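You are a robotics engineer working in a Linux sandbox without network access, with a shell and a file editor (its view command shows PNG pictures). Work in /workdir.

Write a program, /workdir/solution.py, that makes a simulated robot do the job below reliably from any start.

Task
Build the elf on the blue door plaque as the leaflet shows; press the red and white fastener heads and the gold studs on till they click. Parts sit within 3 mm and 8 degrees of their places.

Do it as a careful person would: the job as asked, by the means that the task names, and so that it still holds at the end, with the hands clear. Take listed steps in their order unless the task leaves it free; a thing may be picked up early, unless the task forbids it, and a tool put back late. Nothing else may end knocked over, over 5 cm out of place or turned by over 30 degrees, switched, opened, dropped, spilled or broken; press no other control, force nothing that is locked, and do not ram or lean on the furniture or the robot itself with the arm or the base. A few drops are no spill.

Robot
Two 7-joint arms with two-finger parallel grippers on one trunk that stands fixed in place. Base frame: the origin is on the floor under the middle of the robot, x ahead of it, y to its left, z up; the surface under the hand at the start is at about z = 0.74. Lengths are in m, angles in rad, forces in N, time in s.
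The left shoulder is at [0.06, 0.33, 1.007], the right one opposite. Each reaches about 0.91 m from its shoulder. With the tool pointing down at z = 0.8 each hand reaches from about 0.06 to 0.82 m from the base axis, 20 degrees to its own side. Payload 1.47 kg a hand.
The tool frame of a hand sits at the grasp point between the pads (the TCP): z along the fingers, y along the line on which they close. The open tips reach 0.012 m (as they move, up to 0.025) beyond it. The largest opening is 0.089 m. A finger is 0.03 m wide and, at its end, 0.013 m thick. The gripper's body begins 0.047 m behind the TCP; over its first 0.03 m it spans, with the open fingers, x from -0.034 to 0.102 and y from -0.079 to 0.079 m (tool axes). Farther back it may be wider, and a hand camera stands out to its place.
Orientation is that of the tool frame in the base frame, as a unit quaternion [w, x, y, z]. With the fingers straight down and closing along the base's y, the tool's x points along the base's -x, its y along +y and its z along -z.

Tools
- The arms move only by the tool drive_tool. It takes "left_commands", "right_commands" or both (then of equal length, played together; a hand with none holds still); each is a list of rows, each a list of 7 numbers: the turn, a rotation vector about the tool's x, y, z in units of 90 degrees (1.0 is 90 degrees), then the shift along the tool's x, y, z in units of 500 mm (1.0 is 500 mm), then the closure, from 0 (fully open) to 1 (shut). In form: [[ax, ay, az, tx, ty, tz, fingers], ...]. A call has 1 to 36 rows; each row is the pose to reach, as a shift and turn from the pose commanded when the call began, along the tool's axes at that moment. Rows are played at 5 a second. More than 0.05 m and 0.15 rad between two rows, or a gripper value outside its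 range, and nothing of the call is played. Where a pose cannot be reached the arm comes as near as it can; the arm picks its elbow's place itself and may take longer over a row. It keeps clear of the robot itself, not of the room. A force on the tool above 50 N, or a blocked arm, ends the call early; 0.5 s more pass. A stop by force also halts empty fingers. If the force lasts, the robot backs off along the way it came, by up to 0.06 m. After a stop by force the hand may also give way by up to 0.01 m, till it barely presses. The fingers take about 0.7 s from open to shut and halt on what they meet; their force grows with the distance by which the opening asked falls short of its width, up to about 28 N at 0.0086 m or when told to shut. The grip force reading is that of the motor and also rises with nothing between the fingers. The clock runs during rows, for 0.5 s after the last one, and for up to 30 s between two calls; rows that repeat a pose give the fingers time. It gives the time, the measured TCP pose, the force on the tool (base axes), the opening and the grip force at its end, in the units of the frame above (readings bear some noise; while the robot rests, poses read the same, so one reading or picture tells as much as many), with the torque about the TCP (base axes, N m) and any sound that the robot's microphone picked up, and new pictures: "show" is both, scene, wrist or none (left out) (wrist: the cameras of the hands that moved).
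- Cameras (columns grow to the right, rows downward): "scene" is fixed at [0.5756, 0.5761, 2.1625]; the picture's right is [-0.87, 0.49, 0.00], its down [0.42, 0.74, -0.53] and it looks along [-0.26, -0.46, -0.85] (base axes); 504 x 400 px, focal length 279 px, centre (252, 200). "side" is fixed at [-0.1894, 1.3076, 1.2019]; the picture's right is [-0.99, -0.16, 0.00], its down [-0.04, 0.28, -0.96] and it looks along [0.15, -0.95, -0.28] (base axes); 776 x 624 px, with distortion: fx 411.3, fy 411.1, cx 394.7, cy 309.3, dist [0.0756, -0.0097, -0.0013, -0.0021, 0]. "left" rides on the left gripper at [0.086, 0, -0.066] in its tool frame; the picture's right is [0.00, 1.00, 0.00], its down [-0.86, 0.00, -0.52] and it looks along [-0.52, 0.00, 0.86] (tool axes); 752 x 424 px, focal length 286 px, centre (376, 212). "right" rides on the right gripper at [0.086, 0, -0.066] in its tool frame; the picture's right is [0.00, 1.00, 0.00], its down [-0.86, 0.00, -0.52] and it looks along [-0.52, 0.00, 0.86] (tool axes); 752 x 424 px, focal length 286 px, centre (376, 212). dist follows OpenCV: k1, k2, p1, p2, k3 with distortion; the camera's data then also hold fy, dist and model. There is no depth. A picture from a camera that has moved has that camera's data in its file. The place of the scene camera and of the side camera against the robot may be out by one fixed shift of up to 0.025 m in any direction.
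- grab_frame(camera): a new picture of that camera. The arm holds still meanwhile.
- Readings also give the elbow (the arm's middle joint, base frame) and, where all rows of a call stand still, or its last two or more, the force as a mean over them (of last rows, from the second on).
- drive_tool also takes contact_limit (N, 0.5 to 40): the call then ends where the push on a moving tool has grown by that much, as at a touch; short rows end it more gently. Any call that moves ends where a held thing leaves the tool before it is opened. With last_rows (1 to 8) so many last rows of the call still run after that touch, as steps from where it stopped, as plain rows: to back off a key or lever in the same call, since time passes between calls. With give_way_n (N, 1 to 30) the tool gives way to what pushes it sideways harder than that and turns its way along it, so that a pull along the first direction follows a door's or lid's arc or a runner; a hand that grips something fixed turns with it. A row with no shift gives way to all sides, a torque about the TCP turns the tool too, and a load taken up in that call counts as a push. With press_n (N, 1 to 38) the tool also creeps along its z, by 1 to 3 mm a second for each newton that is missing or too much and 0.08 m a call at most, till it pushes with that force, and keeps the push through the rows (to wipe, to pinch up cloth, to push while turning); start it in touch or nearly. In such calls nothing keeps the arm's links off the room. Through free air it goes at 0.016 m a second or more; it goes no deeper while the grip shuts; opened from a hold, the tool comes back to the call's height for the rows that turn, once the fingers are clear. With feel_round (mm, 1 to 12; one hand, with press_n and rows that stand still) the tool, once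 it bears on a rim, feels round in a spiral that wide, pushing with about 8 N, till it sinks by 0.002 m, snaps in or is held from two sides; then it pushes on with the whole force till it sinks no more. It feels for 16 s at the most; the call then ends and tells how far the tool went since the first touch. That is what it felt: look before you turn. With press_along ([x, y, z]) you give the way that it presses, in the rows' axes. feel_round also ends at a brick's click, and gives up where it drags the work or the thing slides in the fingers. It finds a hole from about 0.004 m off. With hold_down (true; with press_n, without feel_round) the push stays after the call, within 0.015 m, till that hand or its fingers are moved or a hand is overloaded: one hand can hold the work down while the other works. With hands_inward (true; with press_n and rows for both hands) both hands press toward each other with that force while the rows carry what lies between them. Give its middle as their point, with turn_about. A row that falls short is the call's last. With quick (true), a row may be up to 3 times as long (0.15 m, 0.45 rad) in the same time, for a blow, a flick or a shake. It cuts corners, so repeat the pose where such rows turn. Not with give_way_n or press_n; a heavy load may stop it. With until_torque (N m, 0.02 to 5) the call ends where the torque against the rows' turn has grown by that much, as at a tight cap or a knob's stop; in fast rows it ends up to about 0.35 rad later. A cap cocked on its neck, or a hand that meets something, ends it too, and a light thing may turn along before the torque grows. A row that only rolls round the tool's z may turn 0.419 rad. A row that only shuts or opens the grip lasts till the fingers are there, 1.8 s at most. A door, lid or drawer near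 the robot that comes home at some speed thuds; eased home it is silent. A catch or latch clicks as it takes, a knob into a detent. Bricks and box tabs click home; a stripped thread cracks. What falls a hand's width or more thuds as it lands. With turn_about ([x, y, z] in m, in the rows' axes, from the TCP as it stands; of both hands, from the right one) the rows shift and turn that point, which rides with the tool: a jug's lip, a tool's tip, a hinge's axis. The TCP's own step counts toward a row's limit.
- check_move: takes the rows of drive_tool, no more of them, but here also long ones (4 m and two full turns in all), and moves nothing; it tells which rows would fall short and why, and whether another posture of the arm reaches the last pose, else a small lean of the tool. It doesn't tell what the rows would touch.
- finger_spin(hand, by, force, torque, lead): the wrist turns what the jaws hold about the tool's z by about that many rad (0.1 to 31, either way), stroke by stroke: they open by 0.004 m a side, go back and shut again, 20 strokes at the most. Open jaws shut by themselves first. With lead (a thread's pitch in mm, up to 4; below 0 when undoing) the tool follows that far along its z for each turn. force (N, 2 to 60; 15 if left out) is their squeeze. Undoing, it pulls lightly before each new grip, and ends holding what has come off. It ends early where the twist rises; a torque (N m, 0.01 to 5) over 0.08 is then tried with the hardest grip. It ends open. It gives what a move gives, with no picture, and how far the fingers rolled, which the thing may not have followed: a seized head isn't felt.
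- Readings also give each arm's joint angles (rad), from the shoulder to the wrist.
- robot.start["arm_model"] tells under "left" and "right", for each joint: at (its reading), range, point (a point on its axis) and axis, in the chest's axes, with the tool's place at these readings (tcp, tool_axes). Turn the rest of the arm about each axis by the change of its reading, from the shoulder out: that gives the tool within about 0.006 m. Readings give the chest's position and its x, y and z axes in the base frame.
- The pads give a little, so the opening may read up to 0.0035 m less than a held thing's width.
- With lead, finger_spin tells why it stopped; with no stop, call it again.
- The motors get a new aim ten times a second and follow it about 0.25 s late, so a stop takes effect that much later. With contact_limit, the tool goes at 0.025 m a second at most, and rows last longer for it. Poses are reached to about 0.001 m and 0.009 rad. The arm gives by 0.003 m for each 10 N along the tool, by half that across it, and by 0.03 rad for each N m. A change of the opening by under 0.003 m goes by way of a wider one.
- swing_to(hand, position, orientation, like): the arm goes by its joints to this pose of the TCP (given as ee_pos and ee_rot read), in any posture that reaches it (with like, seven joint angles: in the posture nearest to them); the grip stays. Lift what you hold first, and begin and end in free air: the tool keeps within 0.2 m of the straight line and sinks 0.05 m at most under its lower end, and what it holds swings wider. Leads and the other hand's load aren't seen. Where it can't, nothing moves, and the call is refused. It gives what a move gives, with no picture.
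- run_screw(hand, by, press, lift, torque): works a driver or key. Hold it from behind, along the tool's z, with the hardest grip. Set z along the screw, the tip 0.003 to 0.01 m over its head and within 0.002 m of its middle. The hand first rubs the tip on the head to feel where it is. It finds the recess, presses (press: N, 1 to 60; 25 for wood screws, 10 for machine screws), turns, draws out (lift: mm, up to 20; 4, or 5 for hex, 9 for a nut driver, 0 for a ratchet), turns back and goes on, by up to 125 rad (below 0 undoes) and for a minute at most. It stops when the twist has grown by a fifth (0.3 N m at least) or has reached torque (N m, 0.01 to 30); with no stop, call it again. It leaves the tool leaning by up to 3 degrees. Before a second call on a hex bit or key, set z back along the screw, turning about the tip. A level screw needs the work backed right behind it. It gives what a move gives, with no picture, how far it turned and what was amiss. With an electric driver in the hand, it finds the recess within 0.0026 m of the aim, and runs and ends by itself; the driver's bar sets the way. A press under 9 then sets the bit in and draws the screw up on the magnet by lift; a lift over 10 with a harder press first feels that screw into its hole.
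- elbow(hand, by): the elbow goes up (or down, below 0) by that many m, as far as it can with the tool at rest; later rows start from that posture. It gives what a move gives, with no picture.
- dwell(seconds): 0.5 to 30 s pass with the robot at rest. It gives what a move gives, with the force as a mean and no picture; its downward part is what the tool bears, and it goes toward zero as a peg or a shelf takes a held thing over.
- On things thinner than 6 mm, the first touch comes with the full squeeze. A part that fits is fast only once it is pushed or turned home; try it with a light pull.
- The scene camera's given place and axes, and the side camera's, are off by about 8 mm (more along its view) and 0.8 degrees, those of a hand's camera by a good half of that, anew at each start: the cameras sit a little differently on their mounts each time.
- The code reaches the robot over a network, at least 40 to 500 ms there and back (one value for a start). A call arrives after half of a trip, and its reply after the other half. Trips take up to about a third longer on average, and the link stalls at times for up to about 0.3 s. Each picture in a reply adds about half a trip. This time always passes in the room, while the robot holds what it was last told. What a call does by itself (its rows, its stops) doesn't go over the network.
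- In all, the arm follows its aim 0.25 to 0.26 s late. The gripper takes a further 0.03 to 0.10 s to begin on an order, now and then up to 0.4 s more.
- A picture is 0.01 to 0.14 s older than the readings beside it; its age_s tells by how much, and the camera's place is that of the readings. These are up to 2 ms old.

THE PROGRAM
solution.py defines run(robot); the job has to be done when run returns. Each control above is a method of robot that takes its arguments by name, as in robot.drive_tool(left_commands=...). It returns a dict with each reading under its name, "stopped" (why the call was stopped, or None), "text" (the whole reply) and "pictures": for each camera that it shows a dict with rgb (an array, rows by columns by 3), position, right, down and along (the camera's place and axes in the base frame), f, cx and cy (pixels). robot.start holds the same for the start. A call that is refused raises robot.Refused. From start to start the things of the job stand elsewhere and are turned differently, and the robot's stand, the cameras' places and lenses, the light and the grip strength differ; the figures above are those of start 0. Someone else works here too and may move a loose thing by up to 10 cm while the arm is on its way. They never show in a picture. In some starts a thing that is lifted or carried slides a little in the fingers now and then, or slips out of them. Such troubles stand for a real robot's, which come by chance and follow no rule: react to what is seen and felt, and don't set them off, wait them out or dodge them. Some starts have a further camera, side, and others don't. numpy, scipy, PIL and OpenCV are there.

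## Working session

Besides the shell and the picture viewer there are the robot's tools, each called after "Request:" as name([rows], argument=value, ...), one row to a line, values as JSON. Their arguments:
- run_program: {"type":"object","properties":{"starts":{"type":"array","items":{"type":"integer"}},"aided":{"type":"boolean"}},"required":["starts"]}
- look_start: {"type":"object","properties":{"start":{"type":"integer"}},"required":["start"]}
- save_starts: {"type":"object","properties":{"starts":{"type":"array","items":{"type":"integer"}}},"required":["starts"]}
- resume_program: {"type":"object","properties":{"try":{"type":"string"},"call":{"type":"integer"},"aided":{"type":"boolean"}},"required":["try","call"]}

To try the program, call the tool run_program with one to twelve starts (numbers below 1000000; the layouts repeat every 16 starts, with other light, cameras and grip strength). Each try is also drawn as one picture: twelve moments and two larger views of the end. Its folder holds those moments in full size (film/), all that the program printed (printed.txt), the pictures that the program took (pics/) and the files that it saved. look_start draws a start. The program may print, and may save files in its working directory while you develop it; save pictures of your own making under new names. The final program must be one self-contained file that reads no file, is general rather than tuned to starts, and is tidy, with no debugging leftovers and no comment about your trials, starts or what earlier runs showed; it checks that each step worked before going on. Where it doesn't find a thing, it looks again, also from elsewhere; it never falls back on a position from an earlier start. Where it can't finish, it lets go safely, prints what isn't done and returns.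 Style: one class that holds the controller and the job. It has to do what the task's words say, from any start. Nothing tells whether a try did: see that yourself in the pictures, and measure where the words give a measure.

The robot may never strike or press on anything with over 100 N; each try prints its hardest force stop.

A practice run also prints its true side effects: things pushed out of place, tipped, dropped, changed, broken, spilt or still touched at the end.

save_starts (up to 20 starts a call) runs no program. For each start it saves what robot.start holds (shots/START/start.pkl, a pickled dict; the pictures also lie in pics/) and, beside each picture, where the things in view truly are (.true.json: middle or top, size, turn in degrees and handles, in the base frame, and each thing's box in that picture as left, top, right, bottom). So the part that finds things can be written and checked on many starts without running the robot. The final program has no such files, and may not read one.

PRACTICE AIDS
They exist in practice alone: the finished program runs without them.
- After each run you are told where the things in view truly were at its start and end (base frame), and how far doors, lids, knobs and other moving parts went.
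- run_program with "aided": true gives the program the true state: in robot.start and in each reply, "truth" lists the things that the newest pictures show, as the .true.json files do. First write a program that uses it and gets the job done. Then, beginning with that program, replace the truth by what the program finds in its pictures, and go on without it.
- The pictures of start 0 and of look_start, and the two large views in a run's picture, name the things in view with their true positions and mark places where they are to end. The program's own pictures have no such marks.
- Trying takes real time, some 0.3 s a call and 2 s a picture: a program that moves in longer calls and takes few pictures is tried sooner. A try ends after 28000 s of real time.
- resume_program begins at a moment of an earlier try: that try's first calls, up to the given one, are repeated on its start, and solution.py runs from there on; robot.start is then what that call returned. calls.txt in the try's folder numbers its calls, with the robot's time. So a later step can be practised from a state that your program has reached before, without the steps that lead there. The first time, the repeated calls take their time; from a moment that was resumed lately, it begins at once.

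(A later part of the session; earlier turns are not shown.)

```bash
cd /workdir; cat src/00_head.py; cut -c1-160 src/05_data.py | head -80
```

```text
"""Build the elf on the door plaque, in the leaflet's order.

Lengths are in m and angles in rad unless a comment says otherwise. Poses are 4x4 matrices. The plaque's frame has its
origin in the middle of the plaque's face, y toward the elf's head and z up. A flat part's frame lies in its printed
face.
"""
from itertools import chain, permutations, product
from types import SimpleNamespace as Record

import cv2
import numpy as np
from scipy.optimize import least_squares
from scipy.spatial import cKDTree
from scipy.spatial.transform import Rotation

MM = 0.001
DEG = np.pi / 180

# The robot.
SIDE = {"left": 1, "right": -1}
OTHER = {"left": "right", "right": "left"}
DOWN = np.diag([-1.0, 1.0, -1.0])
FULL_OPENING = 0.089
PAD_HALF = 0.015
FINGER_THICK = 0.013
FINGER_TIPS = np.array([0.0, 0.0, 0.02])
FINGER_GAP = 3.5 * MM
ARM_GIVE = 0.3 * MM  # for each newton along the tool
CAMERA_PLACE = np.array([0.086, 0.0, -0.066])
CAMERA_SLANT = 31 * DEG
CAMERA_DOUBT = 0.5 * MM
SHOULDER = np.array([0.06, 0.33, 1.007])
REACH = 0.635
PARKING = np.array([0.46, 0.5, 0.98])
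SWING_Z = 0.9
EASY_JOINTS = np.array([(-1.7, -2.0, -1.6, -3.05, -2.2, 0, -2.95), (1.7, 2.0, 1.6, 3.05, 2.2, 2.9, 2.95)])

# The kit.
TABLE_Z = 0.740
BOARD_Z = TABLE_Z + 6 * MM
FOAM_Z = TABLE_Z + 15 * MM
PLAQUE_Z = TABLE_Z + 14 * MM
PLAQUE_HALF = np.array([0.125, 0.165])
PLAQUE_BLUE = np.array([105, 122, 159])
PLAQUE_SEARCH = ((0.62, 0.03), (0.72, 0.03), (0.5, 0.03), (0.62, 0.18), (0.62, -0.15))
LEAFLET_HALF = 0.215
LEAFLET_LEAN = 30 * DEG
CLEAR_Z = PLAQUE_Z + 35 * MM
SURVEY_SPOTS = ((0.12, 0.22), (0.12, 0.44), (-0.11, 0.44), (-0.11, 0.22))
TABLE_HALF = np.array([0.3, 0.56])
THICK = 5.5 * MM
HOLE_RADIUS = 2.75 * MM
PEG_RADIUS = 2.4 * MM
CAP_RADIUS = 7 * MM
CAP_HEIGHT = 11 * MM
CAP_SOCKET = 6.2 * MM

# Where a thing is tried on its pegs, one after the other: mm along the tool's x and y.
OFFSETS = ((0, 0), (0, 0), (1.4, 0), (-1.4, 0), (0, 1.2), (0, -1.2))

# Pegs on the plaque's +x side, in mm: x, y and the height of the tip.
PEGS = {"shoulder": (31.0, 26.4, 17.7), "elbow": (67.65, 13.3, 17.7), "wrist": (80.4, -7.35, 13.0),
        "hip": (22.5, -49.15, 17.7), "knee": (32.6, -83.8, 17.7), "ankle": (38.2, -138.8, 17.7)}
EYE_PEGS = ((-14.25, 64.6, 19.0), (9.85, 64.6, 19.0))

# Spacers on the plaque, in mm: the radius of those round a peg, and the middle, half sizes and height of the head's.
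SPACERS = {"wrist": 9.5, "ankle": 12.5}
HEAD_SPACER = ((-3.5, 97.5), (20.0, 40.0), 11.3)

# Holes of the flat parts, in mm.
HOLES = {"sleeve": ((-19.45, 0), (19.45, 0)), "thigh": ((-18.05, 0), (18.05, 0)),
         "hand": ((67.55, 13.45), (80.55, -7.6)), "boot": ((32.6, -83.75), (38.2, -138.85)),
         "tunic": ((-31, 26.4), (31, 26.4), (-22.5, -49.15), (22.5, -49.15)), "head": ((-14.25, 64.6), (9.85, 64.6))}

# Raised knobs, in mm: middle, half sizes and height.
KNOBS = {"tunic": ((0.0, -32.3), (9.0, 7.0), 10.5), "head": ((-1.4, 53.6), (6.0, 6.0), 12.5)}

PAINT = {"card": (225, 222, 220), "green": (112, 174, 100), "pine": (64, 120, 100), "red": (218, 68, 38),
         "skin": (230, 190, 160), "orange": (240, 155, 50), "tan": (185, 152, 92), "black": (42, 42, 44),
         "hole": (55, 52, 50)}

# The snow flakes printed on the plaque: x,y in the plaque's frame, in units of 0.01 mm.
FLAKES = """
    -9246,15085 7855,15044 6771,14483 -11632,11194 -9747,12319 -8232,9235 7547,10774 8038,9140 -11057,7178 -8240,8261
    -7924,7136 5894,8290 7312,7358 7537,8308 8012,7424 10389,8836 10612,8256 11513,8789 -8516,6169 -7650,6067
    -6532,5518 4997,5933 6212,6299 -11857,4102 -10700,3885 -9807,3592 6946,4082 8337,4857 8370,3606 9613,3914
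    11471,4983 -8392,2108 9088,1580 9670,2831 11396,2022 11970,2215 -9885,-7 -5349,-25 10262,-94 -11017,-2748
    -5800,-2541 7193,-3984 11362,-3578 -7075,-6317 10635,-6336 11077,-5437 4968,-7693 6310,-8093 10352,-7778
    -9017,-10041 -7543,-10192 -6310,-9683 -669,-9719 10401,-10486 -9861,-12191 -8293,-11167 -575,-12921 6434,-12337
    9109,-11754 -11453,-13657 -9877,-13016 -8661,-13009 -8210,-13782 -7619,-13342 1099,-13235
"""

# The print of each flat part as coloured polygons, painted in this order: x,y in units of 0.1 mm. "card" is the
# outline. Hand and boot are those for the plaque's +x side; the other two are their mirror images.
PRINTS = {
    "sleeve": """
        card: -303,15 -302,-21 -291,-52 -278,-71 -249,-95 -209,-109 -6,-140 232,-103 257,-90 283,-65 303,-15 302,21
            291,52 278,71 249,95 209,109 6,140 -232,103 -257,90 -283,65;
        green: -295,13 -295,-13 -287,-41 -271,-67 -245,-88 -209,-101 -6,-132 20,-131 228,-96 253,-83 276,-61 287,-41
            295,-13 295,13 287,41 271,67 245,88 209,101 6,132 -20,131 -228,96 -253,83 -276,61 -287,41;
    """,
    "thigh": """
        card: -317,28 -319,-13 -308,-57 -286,-92 -248,-123 -185,-142 -14,-169 52,-165 190,-141 240,-127 274,-104
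            296,-78 310,-52 319,-13 317,28 302,69 286,92 248,123 185,142 14,169 -52,165 -190,141 -240,127 -286,92
            -308,57;
        red: -309,26 -311,-11 -300,-55 -279,-88 -244,-116 -185,-134 -14,-161 52,-157 190,-133 236,-120 270,-97 292,-70
            303,-47 311,-11 309,26 295,65 279,88 244,116 185,134 14,161 -52,157 -190,133 -236,120 -256,108 -279,88
            -300,55;
    """,
    "hand": """
        card: 596,196 570,175 554,142 552,92 562,50 592,-2 656,-74 661,-112 678,-147 676,-187 687,-217 712,-239
            768,-252 779,-267 790,-300 784,-350 751,-462 754,-500 773,-510 786,-506 807,-488 825,-488 836,-498
            849,-531 859,-537 879,-532 904,-510 918,-511 943,-529 961,-527 976,-506 977,-450 986,-435 1009,-432
            1042,-452 1055,-449 1065,-438 1063,-402 1012,-266 1003,-207 1010,-188 1025,-172 1091,-130 1112,-111
            1119,-96 1115,-78 1105,-70 1087,-68 1052,-79 1008,-102 983,-99 971,-82 961,-51 943,-29 933,5 921,25 897,43
            859,50 844,59 794,186 765,221 732,227 687,201;
        green: 750,219 729,218 689,193 662,190 609,192 600,189 581,176 563,144 560,94 565,68 578,34 604,-4 645,-50
            663,-65 671,-65 698,-48 728,-38 742,-12 762,4 778,10 816,5 831,18 838,30 839,40 830,71 786,184 764,212;
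        skin: 1105,-79 1098,-76 1083,-77 1056,-86 1010,-110 938,-128 929,-133 860,-202 781,-230 778,-245 795,-286
            798,-324 759,-464 758,-484 764,-500 780,-500 792,-490 799,-478 817,-419 823,-407 832,-402 838,-417
            847,-504 857,-528 863,-530 875,-525 885,-506 888,-488 888,-420 890,-410 895,-408 901,-415 925,-501
            941,-520 952,-522 959,-519 966,-510 970,-493 969,-453 958,-379 958,-359 961,-355 968,-356 986,-375
            1010,-417 1027,-437 1042,-444 1055,-439 1059,-430 1055,-404 1004,-268 997,-238 995,-205 1001,-187
            1015,-170 1051,-143 1087,-123 1105,-107 1111,-95 1110,-85;
    """,
    "boot": """
        card: 234,-742 204,-765 182,-792 159,-833 152,-868 156,-906 187,-986 185,-999 159,-1043 160,-1081 185,-1116
            233,-1132 246,-1143 249,-1157 244,-1179 255,-1203 259,-1254 256,-1280 207,-1317 189,-1344 177,-1380
            175,-1419 183,-1445 185,-1483 200,-1526 223,-1552 256,-1567 294,-1567 347,-1558 366,-1561 432,-1611
            474,-1624 513,-1619 568,-1589 597,-1587 649,-1595 698,-1578 727,-1554 748,-1511 749,-1469 736,-1441
            717,-1422 694,-1411 681,-1411 671,-1422 678,-1450 675,-1465 664,-1475 648,-1476 625,-1467 582,-1437
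            550,-1428 541,-1406 559,-1384 562,-1367 547,-1323 515,-1279 472,-1261 460,-1244 453,-1112 462,-1097
            501,-1070 515,-1039 512,-1006 475,-957 484,-866 468,-821 433,-774 400,-749 368,-733 303,-722 261,-730;
        green: 193,-1410 197,-1427 193,-1441 197,-1489 209,-1521 229,-1544 249,-1555 265,-1558 294,-1557 347,-1548
            365,-1550 379,-1557 438,-1603 466,-1613 493,-1614 509,-1610 539,-1590 567,-1579 598,-1577 641,-1586
            670,-1580 692,-1570 718,-1549 733,-1523 740,-1500 737,-1465 727,-1446 711,-1430 693,-1421 684,-1421
            681,-1429 691,-1453 687,-1473 666,-1486 643,-1485 620,-1476 578,-1446 547,-1441 536,-1436 524,-1407
            515,-1395 517,-1387 532,-1379 532,-1375 482,-1369 452,-1355 429,-1357 412,-1371 403,-1410 385,-1436
            376,-1443 364,-1440 344,-1420 336,-1407 329,-1385 318,-1374 305,-1368 283,-1370 248,-1395 205,-1404;
        pine: 550,-1357 531,-1314 516,-1294 499,-1280 483,-1274 472,-1273 461,-1277 440,-1298 416,-1312 367,-1324
            327,-1325 305,-1322 282,-1314 260,-1298 252,-1298 228,-1311 201,-1343 187,-1383 185,-1416 192,-1437
            259,-1422 283,-1408 293,-1398 299,-1397 305,-1403 312,-1425 325,-1443 363,-1477 377,-1482 392,-1473
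            424,-1433 432,-1416 436,-1389 441,-1384 447,-1384 473,-1397 519,-1401 525,-1390 551,-1377;
        red: 448,-1236 440,-1230 399,-1249 356,-1259 308,-1260 274,-1253 269,-1260 280,-1271 309,-1277 370,-1276
            398,-1270 441,-1249;
        red: 444,-1152 441,-1145 436,-1143 398,-1160 342,-1175 306,-1177 258,-1169 254,-1177 265,-1187 287,-1193
            323,-1197 353,-1196 382,-1191 414,-1180 437,-1167;
        red: 364,-742 316,-732 286,-734 256,-742 231,-756 202,-782 171,-831 163,-862 164,-895 197,-981 199,-997
            173,-1034 167,-1063 176,-1092 191,-1108 204,-1115 225,-1121 267,-1123 385,-1106 473,-1081 492,-1065
            502,-1047 505,-1036 502,-1009 490,-990 473,-977 464,-964 474,-882 472,-859 465,-838 444,-803 424,-780
            399,-760;
    """,
    "tunic": """
        card: -477,409 -500,375 -498,362 -419,350 -405,325 -488,150 -470,137 -421,131 -330,146 -312,121 -359,24
            -425,-77 -430,-139 -417,-191 -437,-227 -506,-285 -588,-306 -630,-354 -637,-426 -599,-492 -540,-524
            -495,-567 -410,-567 -340,-619 -296,-619 -226,-596 -181,-614 -127,-614 -82,-658 -33,-666 15,-649 88,-659
            152,-624 216,-615 259,-587 337,-596 369,-585 407,-554 484,-550 618,-447 639,-378 605,-304 542,-270
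            475,-277 414,-211 413,-92 310,103 324,127 412,124 474,152 428,224 382,326 396,350 449,355 465,366 456,394
            423,426 402,435 -446,432;
        green: -502,-301 -494,-309 -467,-320 -415,-321 -379,-343 -334,-343 -293,-379 -279,-380 -246,-370 -198,-378
            -165,-400 -140,-445 -92,-446 -57,-468 -43,-469 -9,-444 8,-437 24,-437 54,-447 80,-463 126,-440 170,-442
```

```bash
cd /workdir; cat src/10_geometry.py
```

```text
# ---------------------------------------------------------------- geometry

def pose(turn=None, shift=(0, 0, 0)):
    matrix = np.eye(4)
    matrix[:3, :3] = np.eye(3) if turn is None else turn
    matrix[:3, 3] = shift
    return matrix


def flat_pose(x, y, z, yaw):
    return pose(Rotation.from_euler("z", yaw).as_matrix(), (x, y, z))


def nudge(six):
    """The pose for a shift followed by a rotation vector."""
    return pose(Rotation.from_rotvec(six[3:6]).as_matrix(), six[:3])


def as_six(matrix):
    return np.r_[matrix[:3, 3], Rotation.from_matrix(matrix[:3, :3]).as_rotvec()]


def inv(matrix):
    return pose(matrix[:3, :3].T, -matrix[:3, :3].T @ matrix[:3, 3])


def moved(matrix, shift):
    return pose(matrix[:3, :3], matrix[:3, 3] + shift)


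def raised(matrix, height):
    return moved(matrix, (0, 0, height))


def apply(matrix, points):
    """Carry points into the outer frame; points with two coordinates have z = 0."""
    points = np.asarray(points, float)
    return points @ matrix[:3, :points.shape[-1]].T + matrix[:3, 3]


def yaw_of(matrix):
    return np.arctan2(matrix[1, 0], matrix[0, 0])


def slope_of(matrix):
    return np.arccos(np.clip(matrix[2, 2], -1, 1))


def wrap(angle):
    return (angle + np.pi) % (2 * np.pi) - np.pi


def heading(angle):
    return np.stack([np.cos(angle), np.sin(angle)], -1)


def unit(vectors):
    return vectors / (np.linalg.norm(vectors, axis=-1, keepdims=True) + 1e-12)


def tool_turn(yaw, tilt, roll=0.0):
    """A tool orientation: yaw 0 has the camera toward the robot, and a positive tilt lifts the camera's side."""
    return Rotation.from_euler("ZYX", (yaw, tilt, roll)).as_matrix() @ DOWN


def tool_angles(tool):
    return Rotation.from_matrix(tool[:3, :3] @ DOWN).as_euler("ZYX")


def tip_depth(opening):
    """How far the finger tips reach beyond the TCP; the fingers swing on links 0.055 m long."""
    return np.sqrt(0.055 ** 2 - (0.0355 - (FULL_OPENING - opening) / 2) ** 2) - 0.030


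def number_pairs(text):
    return np.array([pair.split(",") for pair in text.split()], float)


def best_of(fits):
    return max(fits, key=lambda fit: fit.score)


def disc(radius):
    return cv2.getStructuringElement(cv2.MORPH_ELLIPSE, (2 * int(round(radius)) + 1,) * 2)


def fill(image, polygon, value):
    cv2.fillPoly(image, [np.round(np.asarray(polygon) * 16).astype(np.int32)], value, shift=4)


def circle(middle, radius, count=32):
    return np.asarray(middle) + radius * heading(np.arange(count) * 2 * np.pi / count)


def box(middle, half):
    return np.asarray(middle) + np.asarray(half) * ((-1, -1), (-1, 1), (1, 1), (1, -1))


def along_outline(polygon, step, shift=0.0):
    """Evenly spaced points round a polygon."""
    ring = np.vstack([polygon, polygon[:1]])
    along = np.r_[0, np.cumsum(np.linalg.norm(np.diff(ring, axis=0), axis=1))]
    steps = (np.arange(0, along[-1], step) + shift) % along[-1]
    return np.stack([np.interp(steps, along, ring[:, k]) for k in (0, 1)], 1)


def at_height(points, z):
    return np.concatenate([points, np.full_like(points[..., :1], z)], -1)


def face(polygon, z):
    """Points a millimetre apart that cover a level polygon."""
    grid = ground_grid(np.mean(polygon, 0), np.ptp(polygon, axis=0), MM)
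    inside = np.zeros(grid.shape, np.uint8)
    fill(inside, cells(grid, polygon), 1)
    return at_height(grid.xy[inside > 0], z)


def sample(image, points, outside=0.0):
    """Bilinear values of an image at pixel places of any shape."""
    flat = np.asarray(points, np.float32).reshape(-1, 2)
    flat = np.pad(flat, ((0, -len(flat) % 512), (0, 0))).reshape(-1, 512, 2)
    values = cv2.remap(image, flat, None, cv2.INTER_LINEAR, borderValue=(outside,) * 4)
    shape = np.shape(points)[:-1]
    return values.reshape(-1, *image.shape[2:])[:int(np.prod(shape))].reshape(shape + image.shape[2:])


def ground_grid(middle, half, step):
    """A square-celled grid over the table; columns run along x and rows along y."""
    count = np.ceil(np.broadcast_to(half, 2) / step).astype(int)
    corner = np.asarray(middle[:2]) - count * step
    xy = np.stack(np.meshgrid(*(corner[k] + np.arange(2 * count[k] + 1) * step for k in (0, 1))), -1)
    return Record(corner=corner, step=step, xy=xy, shape=xy.shape[:2])


def cells(grid, points):
    return (np.asarray(points)[..., :2] - grid.corner) / grid.step


def cell_index(grid, points):
    """Rows and columns of the cells that these points lie in."""
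    column, row = np.moveaxis(np.clip(np.round(cells(grid, points)), 0, np.array(grid.shape[::-1]) - 1), -1, 0)
    return row.astype(int), column.astype(int)


# ---------------------------------------------------------------- cameras

def project(view, points):
    local = apply(inv(view.camera), points)
    return local[..., :2] / np.maximum(local[..., 2:], 1e-3) * view.f + view.centre


def rays(view, pixels):
    flat = (np.asarray(pixels, float) - view.centre) / view.f
    return unit(np.concatenate([flat, np.ones_like(flat[..., :1])], -1) @ view.camera[:3, :3].T)


def on_level(view, pixels, z):
    """Where the rays through these pixels meet the height z."""
    way, eye = rays(view, pixels), view.camera[:3, 3]
    return eye + way * ((z - eye[2]) / np.minimum(way[..., 2:], -1e-3))


def free_mask(view):
    """1 where the picture isn't hidden by the hand's own fingers."""
    mask = np.ones(view.rgb.shape[:2], np.uint8)
    tip, inner = tip_depth(view.opening), view.opening / 2
    for side in (-1, 1):
        finger = [(x * PAD_HALF, side * (inner + y), tip - back) for x in (-1, 1)
                  for y, back in ((0, 0), (FINGER_THICK, 0), (0, 0.07), (0.027, 0.04))]
        link = [(x * 0.02, side * y, tip - back) for x in (-1, 1)
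                for y, back in ((inner, 0.045), (inner + 0.036, 0.04), (0.015, 0.085), (0.075, 0.075))]
        for body in (finger, link):
            fill(mask, cv2.convexHull(project(view, apply(view.tool, body)).astype(np.float32))[:, 0], 0)
    mask[[0, -1]] = mask[:, [0, -1]] = 0
    return cv2.erode(mask, disc(3)).astype(np.float32)


def from_above(view, grid, z):
    """The picture redrawn on a level grid at height z, and where it shows anything."""
    pixels = project(view, at_height(grid.xy, z)).astype(np.float32)
    coarse = grid.step * view.f / max(view.camera[2, 3] - z, 0.05)
    rgb = cv2.GaussianBlur(view.rgb, (0, 0), 0.4 * coarse) if coarse > 1.3 else view.rgb
    return cv2.remap(rgb, pixels, None, cv2.INTER_LINEAR), cv2.remap(view.free, pixels, None, cv2.INTER_LINEAR) > 0.9


def tint(rgb):
    """Red against green and green against blue, both nearly free of brightness."""
    rgb = np.asarray(rgb, np.float32)
    return (rgb[..., :2] - rgb[..., 1:]) / (rgb.sum(-1, keepdims=True) + 40)


# ---------------------------------------------------------------- the plaque

FLAKE_PLACES = number_pairs(FLAKES) * 0.01 * MM


def find_flakes(view):
    """Pixel places of small white spots on blue."""
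    grey = view.rgb @ np.float32([0.6, 0.4, 0.0])
    ground = cv2.morphologyEx(cv2.GaussianBlur(grey, (0, 0), 0.8), cv2.MORPH_OPEN, np.ones((15, 15), np.uint8))
    bright = cv2.GaussianBlur(grey - ground, (0, 0), 0.7) > 20
    count, labels, boxes, _ = cv2.connectedComponentsWithStats(bright.astype(np.uint8))
    spots = []
    for label in range(1, count):
        x, y, w, h, area = boxes[label]
        if not 2 <= area <= 190 or min(x, y) < 4 or x + w > grey.shape[1] - 4 or y + h > grey.shape[0] - 4:
            continue
        window = np.s_[y - 3:y + h + 3, x - 3:x + w + 3]
        spot = cv2.dilate((labels[window] == label).astype(np.uint8), np.ones((3, 3), np.uint8)) > 0
        ring = view.rgb[window][~spot]
        if np.mean(ring[:, 2] > 1.12 * ring[:, 0]) < 0.95 or ring[:, 0].std() > 11:
            continue
        weight = np.clip(grey[window] - np.median(grey[window][~spot]), 0, None) * spot
        rows, columns = np.mgrid[window]
        spots.append(np.array([(weight * columns).sum(), (weight * rows).sum()]) / weight.sum())
    return np.reshape(spots, (-1, 2))


def plaque_from_flakes(view, guess=None, slack=6 * MM):
    """The plaque's pose as this one picture shows it, with the matched flakes and their pixels; or None."""
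    pixels = find_flakes(view)
    if len(pixels) < 9:
        return None
    level = PLAQUE_Z if guess is None else guess[2, 3]
    seen = on_level(view, pixels, level)[:, :2] @ (1, 1j)
    model = FLAKE_PLACES @ (1, 1j)
    if guess is None:
        yaws, scales, origin, span = np.arange(0, 360, 2) * DEG, np.arange(0.92, 1.09, 0.02), np.median(seen), 0.2
    else:
        turns = np.arange(-(slack // (4 * MM)), slack // (4 * MM) + 1)
        yaws, scales, origin, span = yaw_of(guess) + turns * 1.5 * DEG, (1.0,), guess[:2, 3] @ (1, 1j), slack
    size = 2.5 * MM if guess is None or slack > 8 * MM else 1.2 * MM
    bins = int(2 * span / size) + 2
    best = (0,)
    for factor in (scale * np.exp(1j * yaw) for yaw in yaws for scale in scales):
        offsets = (seen[:, None] - factor * model - origin).ravel()
        offsets = offsets[np.maximum(abs(offsets.real), abs(offsets.imag)) < span]
        index = ((offsets.real + span) // size * bins + (offsets.imag + span) // size).astype(int)
        votes = np.bincount(index, minlength=bins * bins).reshape(bins, bins)
        votes = votes[1:, 1:] + votes[:-1, 1:] + votes[1:, :-1] + votes[:-1, :-1]
        if votes.max() > best[0]:
            cell = (np.array(np.unravel_index(votes.argmax(), votes.shape)) + 1) * size - span
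            best = (votes.max(), factor * model + origin + cell @ (1, 1j))
    if best[0] < 8:
        return None
    expected = project(view, np.c_[best[1].real, best[1].imag, np.full(len(model), level)])
    intrinsic = np.array([[view.f, 0, view.centre[0]], [0, view.f, view.centre[1]], [0, 0, 1]])
    points = np.c_[FLAKE_PLACES, np.zeros(len(model))]
    per_mm = view.f * MM / (view.camera[2, 3] - level)
    for reach in (max(3.5 * per_mm, 4), max(2.5 * per_mm, 3), 2.0, 1.0, 0.7):
        distance, nearest = cKDTree(expected).query(pixels)
        good = distance < reach
        if good.sum() < 9:
            return None
        _, turn, shift = cv2.solvePnP(points[nearest[good]], pixels[good], intrinsic, None, flags=cv2.SOLVEPNP_SQPNP)
        turn, shift = cv2.solvePnPRefineLM(points[nearest[good]], pixels[good], intrinsic, None, turn, shift)
        expected = cv2.projectPoints(points, turn, shift, intrinsic, None)[0][:, 0]
    found = view.camera @ nudge(np.r_[shift[:, 0], turn[:, 0]])
    if slope_of(found) > 6 * DEG or abs(found[2, 3] - level) > 0.03 or good.sum() < (18 if guess is None else 9):
        return None
    return Record(pose=found, points=FLAKE_PLACES[nearest[good]], pixels=pixels[good])


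def refine_plaque(view, guess):
    """The plaque's level pose, corrected a little by the flakes in one close picture if enough of them show."""
    seen = plaque_from_flakes(view, guess)
    if not seen:
        return guess

    def residuals(values):
        error = project(view, apply(guess @ flat_pose(*values), seen.points)) - seen.pixels
        return np.r_[error.ravel(), values / (3 * MM, 3 * MM, MM, DEG)]

    return guess @ flat_pose(*least_squares(residuals, np.zeros(4), x_scale=MM, loss="soft_l1", f_scale=0.5).x)


# ---------------------------------------------------------------- flat parts

def edge_points(polygon, step):
    """Evenly spaced points round a polygon, and the outward normal at each."""
    behind, points, ahead = (along_outline(polygon, step, shift * MM) for shift in (-0.7, 0, 0.7))
    way = np.sign(cv2.contourArea(polygon.astype(np.float32), oriented=True))
    return points, way * unit(ahead - behind) @ np.array([[0, -1], [1, 0]])


def make_drawing(kind, mirrored=False):
    """A part's outline, holes and colour edges, in a frame whose origin is the middle of its holes."""
    flip = np.array([-1 if mirrored else 1, 1])
    origin = np.mean(HOLES[kind], 0) * flip * MM
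    holes = np.array(HOLES[kind]) * flip * MM - origin
    layers = [(entry.split(":")[0].strip(), number_pairs(entry.split(":")[1]) * flip * 0.1 * MM - origin)
              for entry in PRINTS[kind].split(";")[:-1]]
    layers += [("hole", circle(hole, HOLE_RADIUS)) for hole in holes]
    outline = layers[0][1]
    low, high = outline.min(0), outline.max(0)
    grid = ground_grid((low + high) / 2, (high - low) / 2 + 6 * MM, 0.125 * MM)
    names = ["outside"] + list(PAINT)
    labels = np.zeros(grid.shape, np.uint8)
    for name, polygon in layers:
        fill(labels, cells(grid, polygon), names.index(name))
    colours = np.float32([(0, 0, 0)] + list(PAINT.values()))
    depth = cv2.distanceTransform((labels > 0).astype(np.uint8), cv2.DIST_L2, 5) * grid.step
    inside = grid.xy[::8, ::8][labels[::8, ::8] > 0]
    knob, top = None, at_height(inside, 0)
    if kind in KNOBS:
        middle, half, height = (np.array(value) * MM for value in KNOBS[kind])
        knob = Record(middle=middle - origin, half=half, height=float(height))
        knob.outline = circle(knob.middle, half[0]) if kind == "head" else box(knob.middle, half)
        top = np.vstack([top, face(knob.outline, knob.height)])

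    def look_up(image, points):
        return image[cell_index(grid, points)]

    edges = []
    for name, polygon in layers[1:]:
        points, normals = edge_points(polygon, (0.7 if name == "hole" else 1.2) * MM)
        inner, outer = look_up(labels, points - 0.4 * MM * normals), look_up(labels, points + 0.4 * MM * normals)
        keep = (inner == names.index(name)) & (outer < inner) & (look_up(labels, points - 1.5 * MM * normals) == inner)
        rim = look_up(depth, points) < 1.8 * MM
        keep &= np.where(rim, name != "skin", look_up(labels, points + 1.5 * MM * normals) == outer)
        if knob:
            keep &= (abs(points - knob.middle) > knob.half + 4 * MM).any(1)
        change = colours[np.maximum(outer, 1)] - colours[inner]
        # The white rim is too thin to be told from what lies beyond it by brightness, so only colour counts there.
        axis = np.where(rim[:, None], np.sign(change[:, :1] - change[:, 1:2]) * np.array([1, -1, 0]), change)
        edges.append(np.c_[points, normals, axis / ((axis * change).sum(1, keepdims=True) + 1e-9), rim][keep])
    edges, labels = np.vstack(edges), labels[::4, ::4]
    grid = Record(corner=grid.corner, step=4 * grid.step, shape=labels.shape)
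    return Record(kind=kind, name=kind + (" (mirrored)" if mirrored else ""), origin=origin, holes=holes, knob=knob,
                  flat=True, face_down=False, top=top, bottom=at_height(outline, -THICK), grips=None, outline=outline,
                  middle=inside.mean(0), points=edges[:, :2], normals=edges[:, 2:4], axes=edges[:, 4:7],
                  rim=edges[:, 7], grid=grid, rgb=colours[labels], inside=labels > 0, area=len(inside) * MM ** 2,
                  reach=np.linalg.norm(outline - inside.mean(0), axis=1).max(), symmetric=kind in ("sleeve", "thigh"),
                  stamps={})


def make_back(drawing):
    """The same part lying face down: plain card, brighter than its holes and than the shadow round it."""
    outline, holes, middle = (points * (-1, 1) for points in (drawing.outline, drawing.holes, drawing.middle))
    rim = edge_points(outline, 1.2 * MM)
    bores = [edge_points(circle(hole, HOLE_RADIUS), 0.7 * MM) for hole in holes]
    points = np.vstack([rim[0] + 0.5 * MM * rim[1]] + [points for points, _ in bores])
    return Record(kind=drawing.kind, name=f"face-down {drawing.name}", front=drawing, holes=holes, knob=None, flat=True,
                  face_down=True, top=face(outline, 0), bottom=at_height(outline, -THICK), grips=None, outline=outline,
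                  middle=middle, points=points, normals=np.vstack([rim[1]] + [-normals for _, normals in bores]),
                  axes=np.tile((0, 0, -1 / 45), (len(points), 1)), rim=np.zeros(len(points)),
                  symmetric=drawing.symmetric)


def appearance(rgb):
    """Channels for matching a part's print against a picture."""
    return np.dstack([1.3 * np.tanh(tint(rgb) * np.float32([4, 2.5])), 0.45 * np.log(rgb.mean(-1) + 40)]).astype(np.float32)


def stamp(drawing, yaw, step):
    """Weights and appearance of a part turned by yaw, on a grid centred on the part's middle."""
    key = (round(yaw / DEG), step)
    if key not in drawing.stamps:
        if step not in drawing.stamps:
            share = cv2.GaussianBlur(drawing.inside.astype(np.float32), (0, 0), 0.45 * step / drawing.grid.step)
            paint = cv2.GaussianBlur(drawing.rgb, (0, 0), 0.45 * step / drawing.grid.step)
            drawing.stamps[step] = np.dstack([appearance(paint / np.maximum(share, 0.01)[..., None]), share])
        xy = ground_grid((0, 0), drawing.reach, step).xy @ flat_pose(0, 0, 0, yaw)[:2, :2] + drawing.middle
        values = sample(drawing.stamps[step], cells(drawing.grid, xy))
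        weight = np.clip(2 * values[..., 3] - 1, 0, 1)
        drawing.stamps[key] = (weight / weight.sum(), values[..., :3])
    return drawing.stamps[key]


def match_print(view, drawing, middle, reach, z, without=()):
    """The best level pose of a part whose middle is within reach of a point, with its misfit."""
    step = 4 * MM if drawing.knob else 2 * MM
    yaws = np.arange(0, 180 if drawing.symmetric else 360, 10) * DEG
    half = len(stamp(drawing, 0, step)[0]) // 2
    places = ground_grid(middle, reach, step)
    grid = ground_grid(middle, (np.array(places.shape[::-1]) // 2 + half - 0.5) * step, step)
    rgb, seen = from_above(view, grid, z)
    seen = seen.astype(np.uint8)
    for thing in without:
        fill(seen, cells(grid, on_level(view, project(view, apply(thing.pose, thing.shape.outline)), z)), 0)
    looks = appearance(rgb)
    misfits = []
    for yaw in yaws:
        weight, paint = stamp(drawing, round(wrap(yaw) / (2 * DEG)) * 2 * DEG, step)
        image = np.dstack([looks, (looks ** 2).sum(-1), seen]) * seen[..., None]
        kernel = np.dstack([-2 * paint, np.ones_like(weight), (paint ** 2).sum(-1) - 0.2]) * weight[..., None]
        misfits.append(0.2 + sum(cv2.matchTemplate(np.float32(image[..., part]), np.float32(kernel[..., part]),
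                                                   cv2.TM_CCORR) for part in (np.s_[:3], np.s_[3:])))
    turn, row, column = np.unravel_index(np.argmin(misfits), np.shape(misfits))
    found = flat_pose(*places.xy[row, column], z, yaws[turn]) @ pose(None, (*-drawing.middle, 0))
    return Record(shape=drawing, pose=found, misfit=np.min(misfits))


def edge_offsets(view, drawing, part, reach):
    """Look along each edge's normal for the expected change of colour."""
    spots = project(view, apply(part, drawing.points))
    tangents = project(view, apply(part, drawing.points + drawing.normals[:, ::-1] * (-MM, MM))) - spots
    outward = project(view, apply(part, drawing.points + drawing.normals * MM)) - spots
    normals = unit(tangents[:, ::-1] * (-1, 1))
    normals *= np.sign((normals * outward).sum(1))[:, None]
    steps = np.arange(-reach - 1.5, reach + 1.6, 0.5)
    line = spots[:, None] + normals[:, None] * steps[:, None]
    profile = (sample(view.rgb, line) * drawing.axes[:, None]).sum(-1)
    slope = profile[:, 4:] - profile[:, :-4]
    steps = steps[2:-2]
    peak = np.argmax(slope[:, 1:-1] * (1 - 0.4 * (steps[1:-1] / reach) ** 2), 1) + 1
    before, top, after = (slope[np.arange(len(peak)), peak + k] for k in (-1, 0, 1))
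    offset = steps[peak] + 0.5 * np.clip((after - before) / (2 * np.maximum(2 * top - before - after, 1e-6)), -1, 1)
    visible = sample(view.free, spots) > 0.9
    found = visible & (top > 0.2) & (top >= before - 0.02) & (top >= after - 0.02)
    return Record(targets=spots + normals * offset[:, None], normals=normals, offset=offset, visible=visible,
                  found=found)


def fit_print(views, drawing, guess, spread=(0.02, 0.02, 0.008, 0.2, 0.2, 0.5)):
    """Refine a part's pose on the colour edges. spread is how far the guess may be out, in the part's frame."""
    centre = pose(None, (*drawing.middle, 0))
    # Further unknowns: by how many pixels the rim swells, and how far each earlier camera is off against the last.
    trust = 1 / np.r_[spread, 0.15, np.full(3 * len(views) - 3, CAMERA_DOUBT)]
    state = np.zeros(len(trust))

    def at(values):
        part = guess @ centre @ nudge(values) @ inv(centre)
        return [moved(part, shift) for shift in values[7:].reshape(-1, 3)] + [part]

    def residuals(values, seen):
        return np.concatenate([(((project(view, apply(part, drawing.points)) - edge.targets) * edge.normals).sum(1)
                                + values[6] * drawing.rim)[edge.found]
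                               for view, part, edge in zip(views, at(values), seen)])

    for reach in (6, 6, 4, 3, 2, 1.5, 1.5):
        seen = [edge_offsets(view, drawing, part, reach) for view, part in zip(views, at(state))]
        error = residuals(state, seen)
        if len(error) < 25:
            return Record(shape=drawing, pose=guess, score=0.0, visible=0.0)
        slopes = np.stack([(residuals(state + 1e-5 * axis, seen) - error) / 1e-5 for axis in np.eye(len(state))], 1)
        change = np.zeros(len(state))
        for _ in range(4):
            # Neighbouring edge points err alike, so each counts for less than its own scatter would suggest.
            weight = 1 / (1 + ((error + slopes @ change) / (0.22 * reach)) ** 2) ** 2 / (0.45 * reach) ** 2
            normal = slopes.T @ (slopes * weight[:, None]) + np.diag(trust ** 2)
            change = -np.linalg.solve(normal, slopes.T @ (error * weight) + trust ** 2 * state)
        state += change
    seen = [edge_offsets(view, drawing, part, 2) for view, part in zip(views, at(state))]
    visible = sum(edge.visible.sum() for edge in seen)
    hits = sum((edge.found & (abs(edge.offset) < 0.9)).sum() for edge in seen)
    return Record(shape=drawing, pose=at(state)[-1], score=hits / max(visible, 1),
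                  visible=visible / len(views) / len(drawing.points))
```

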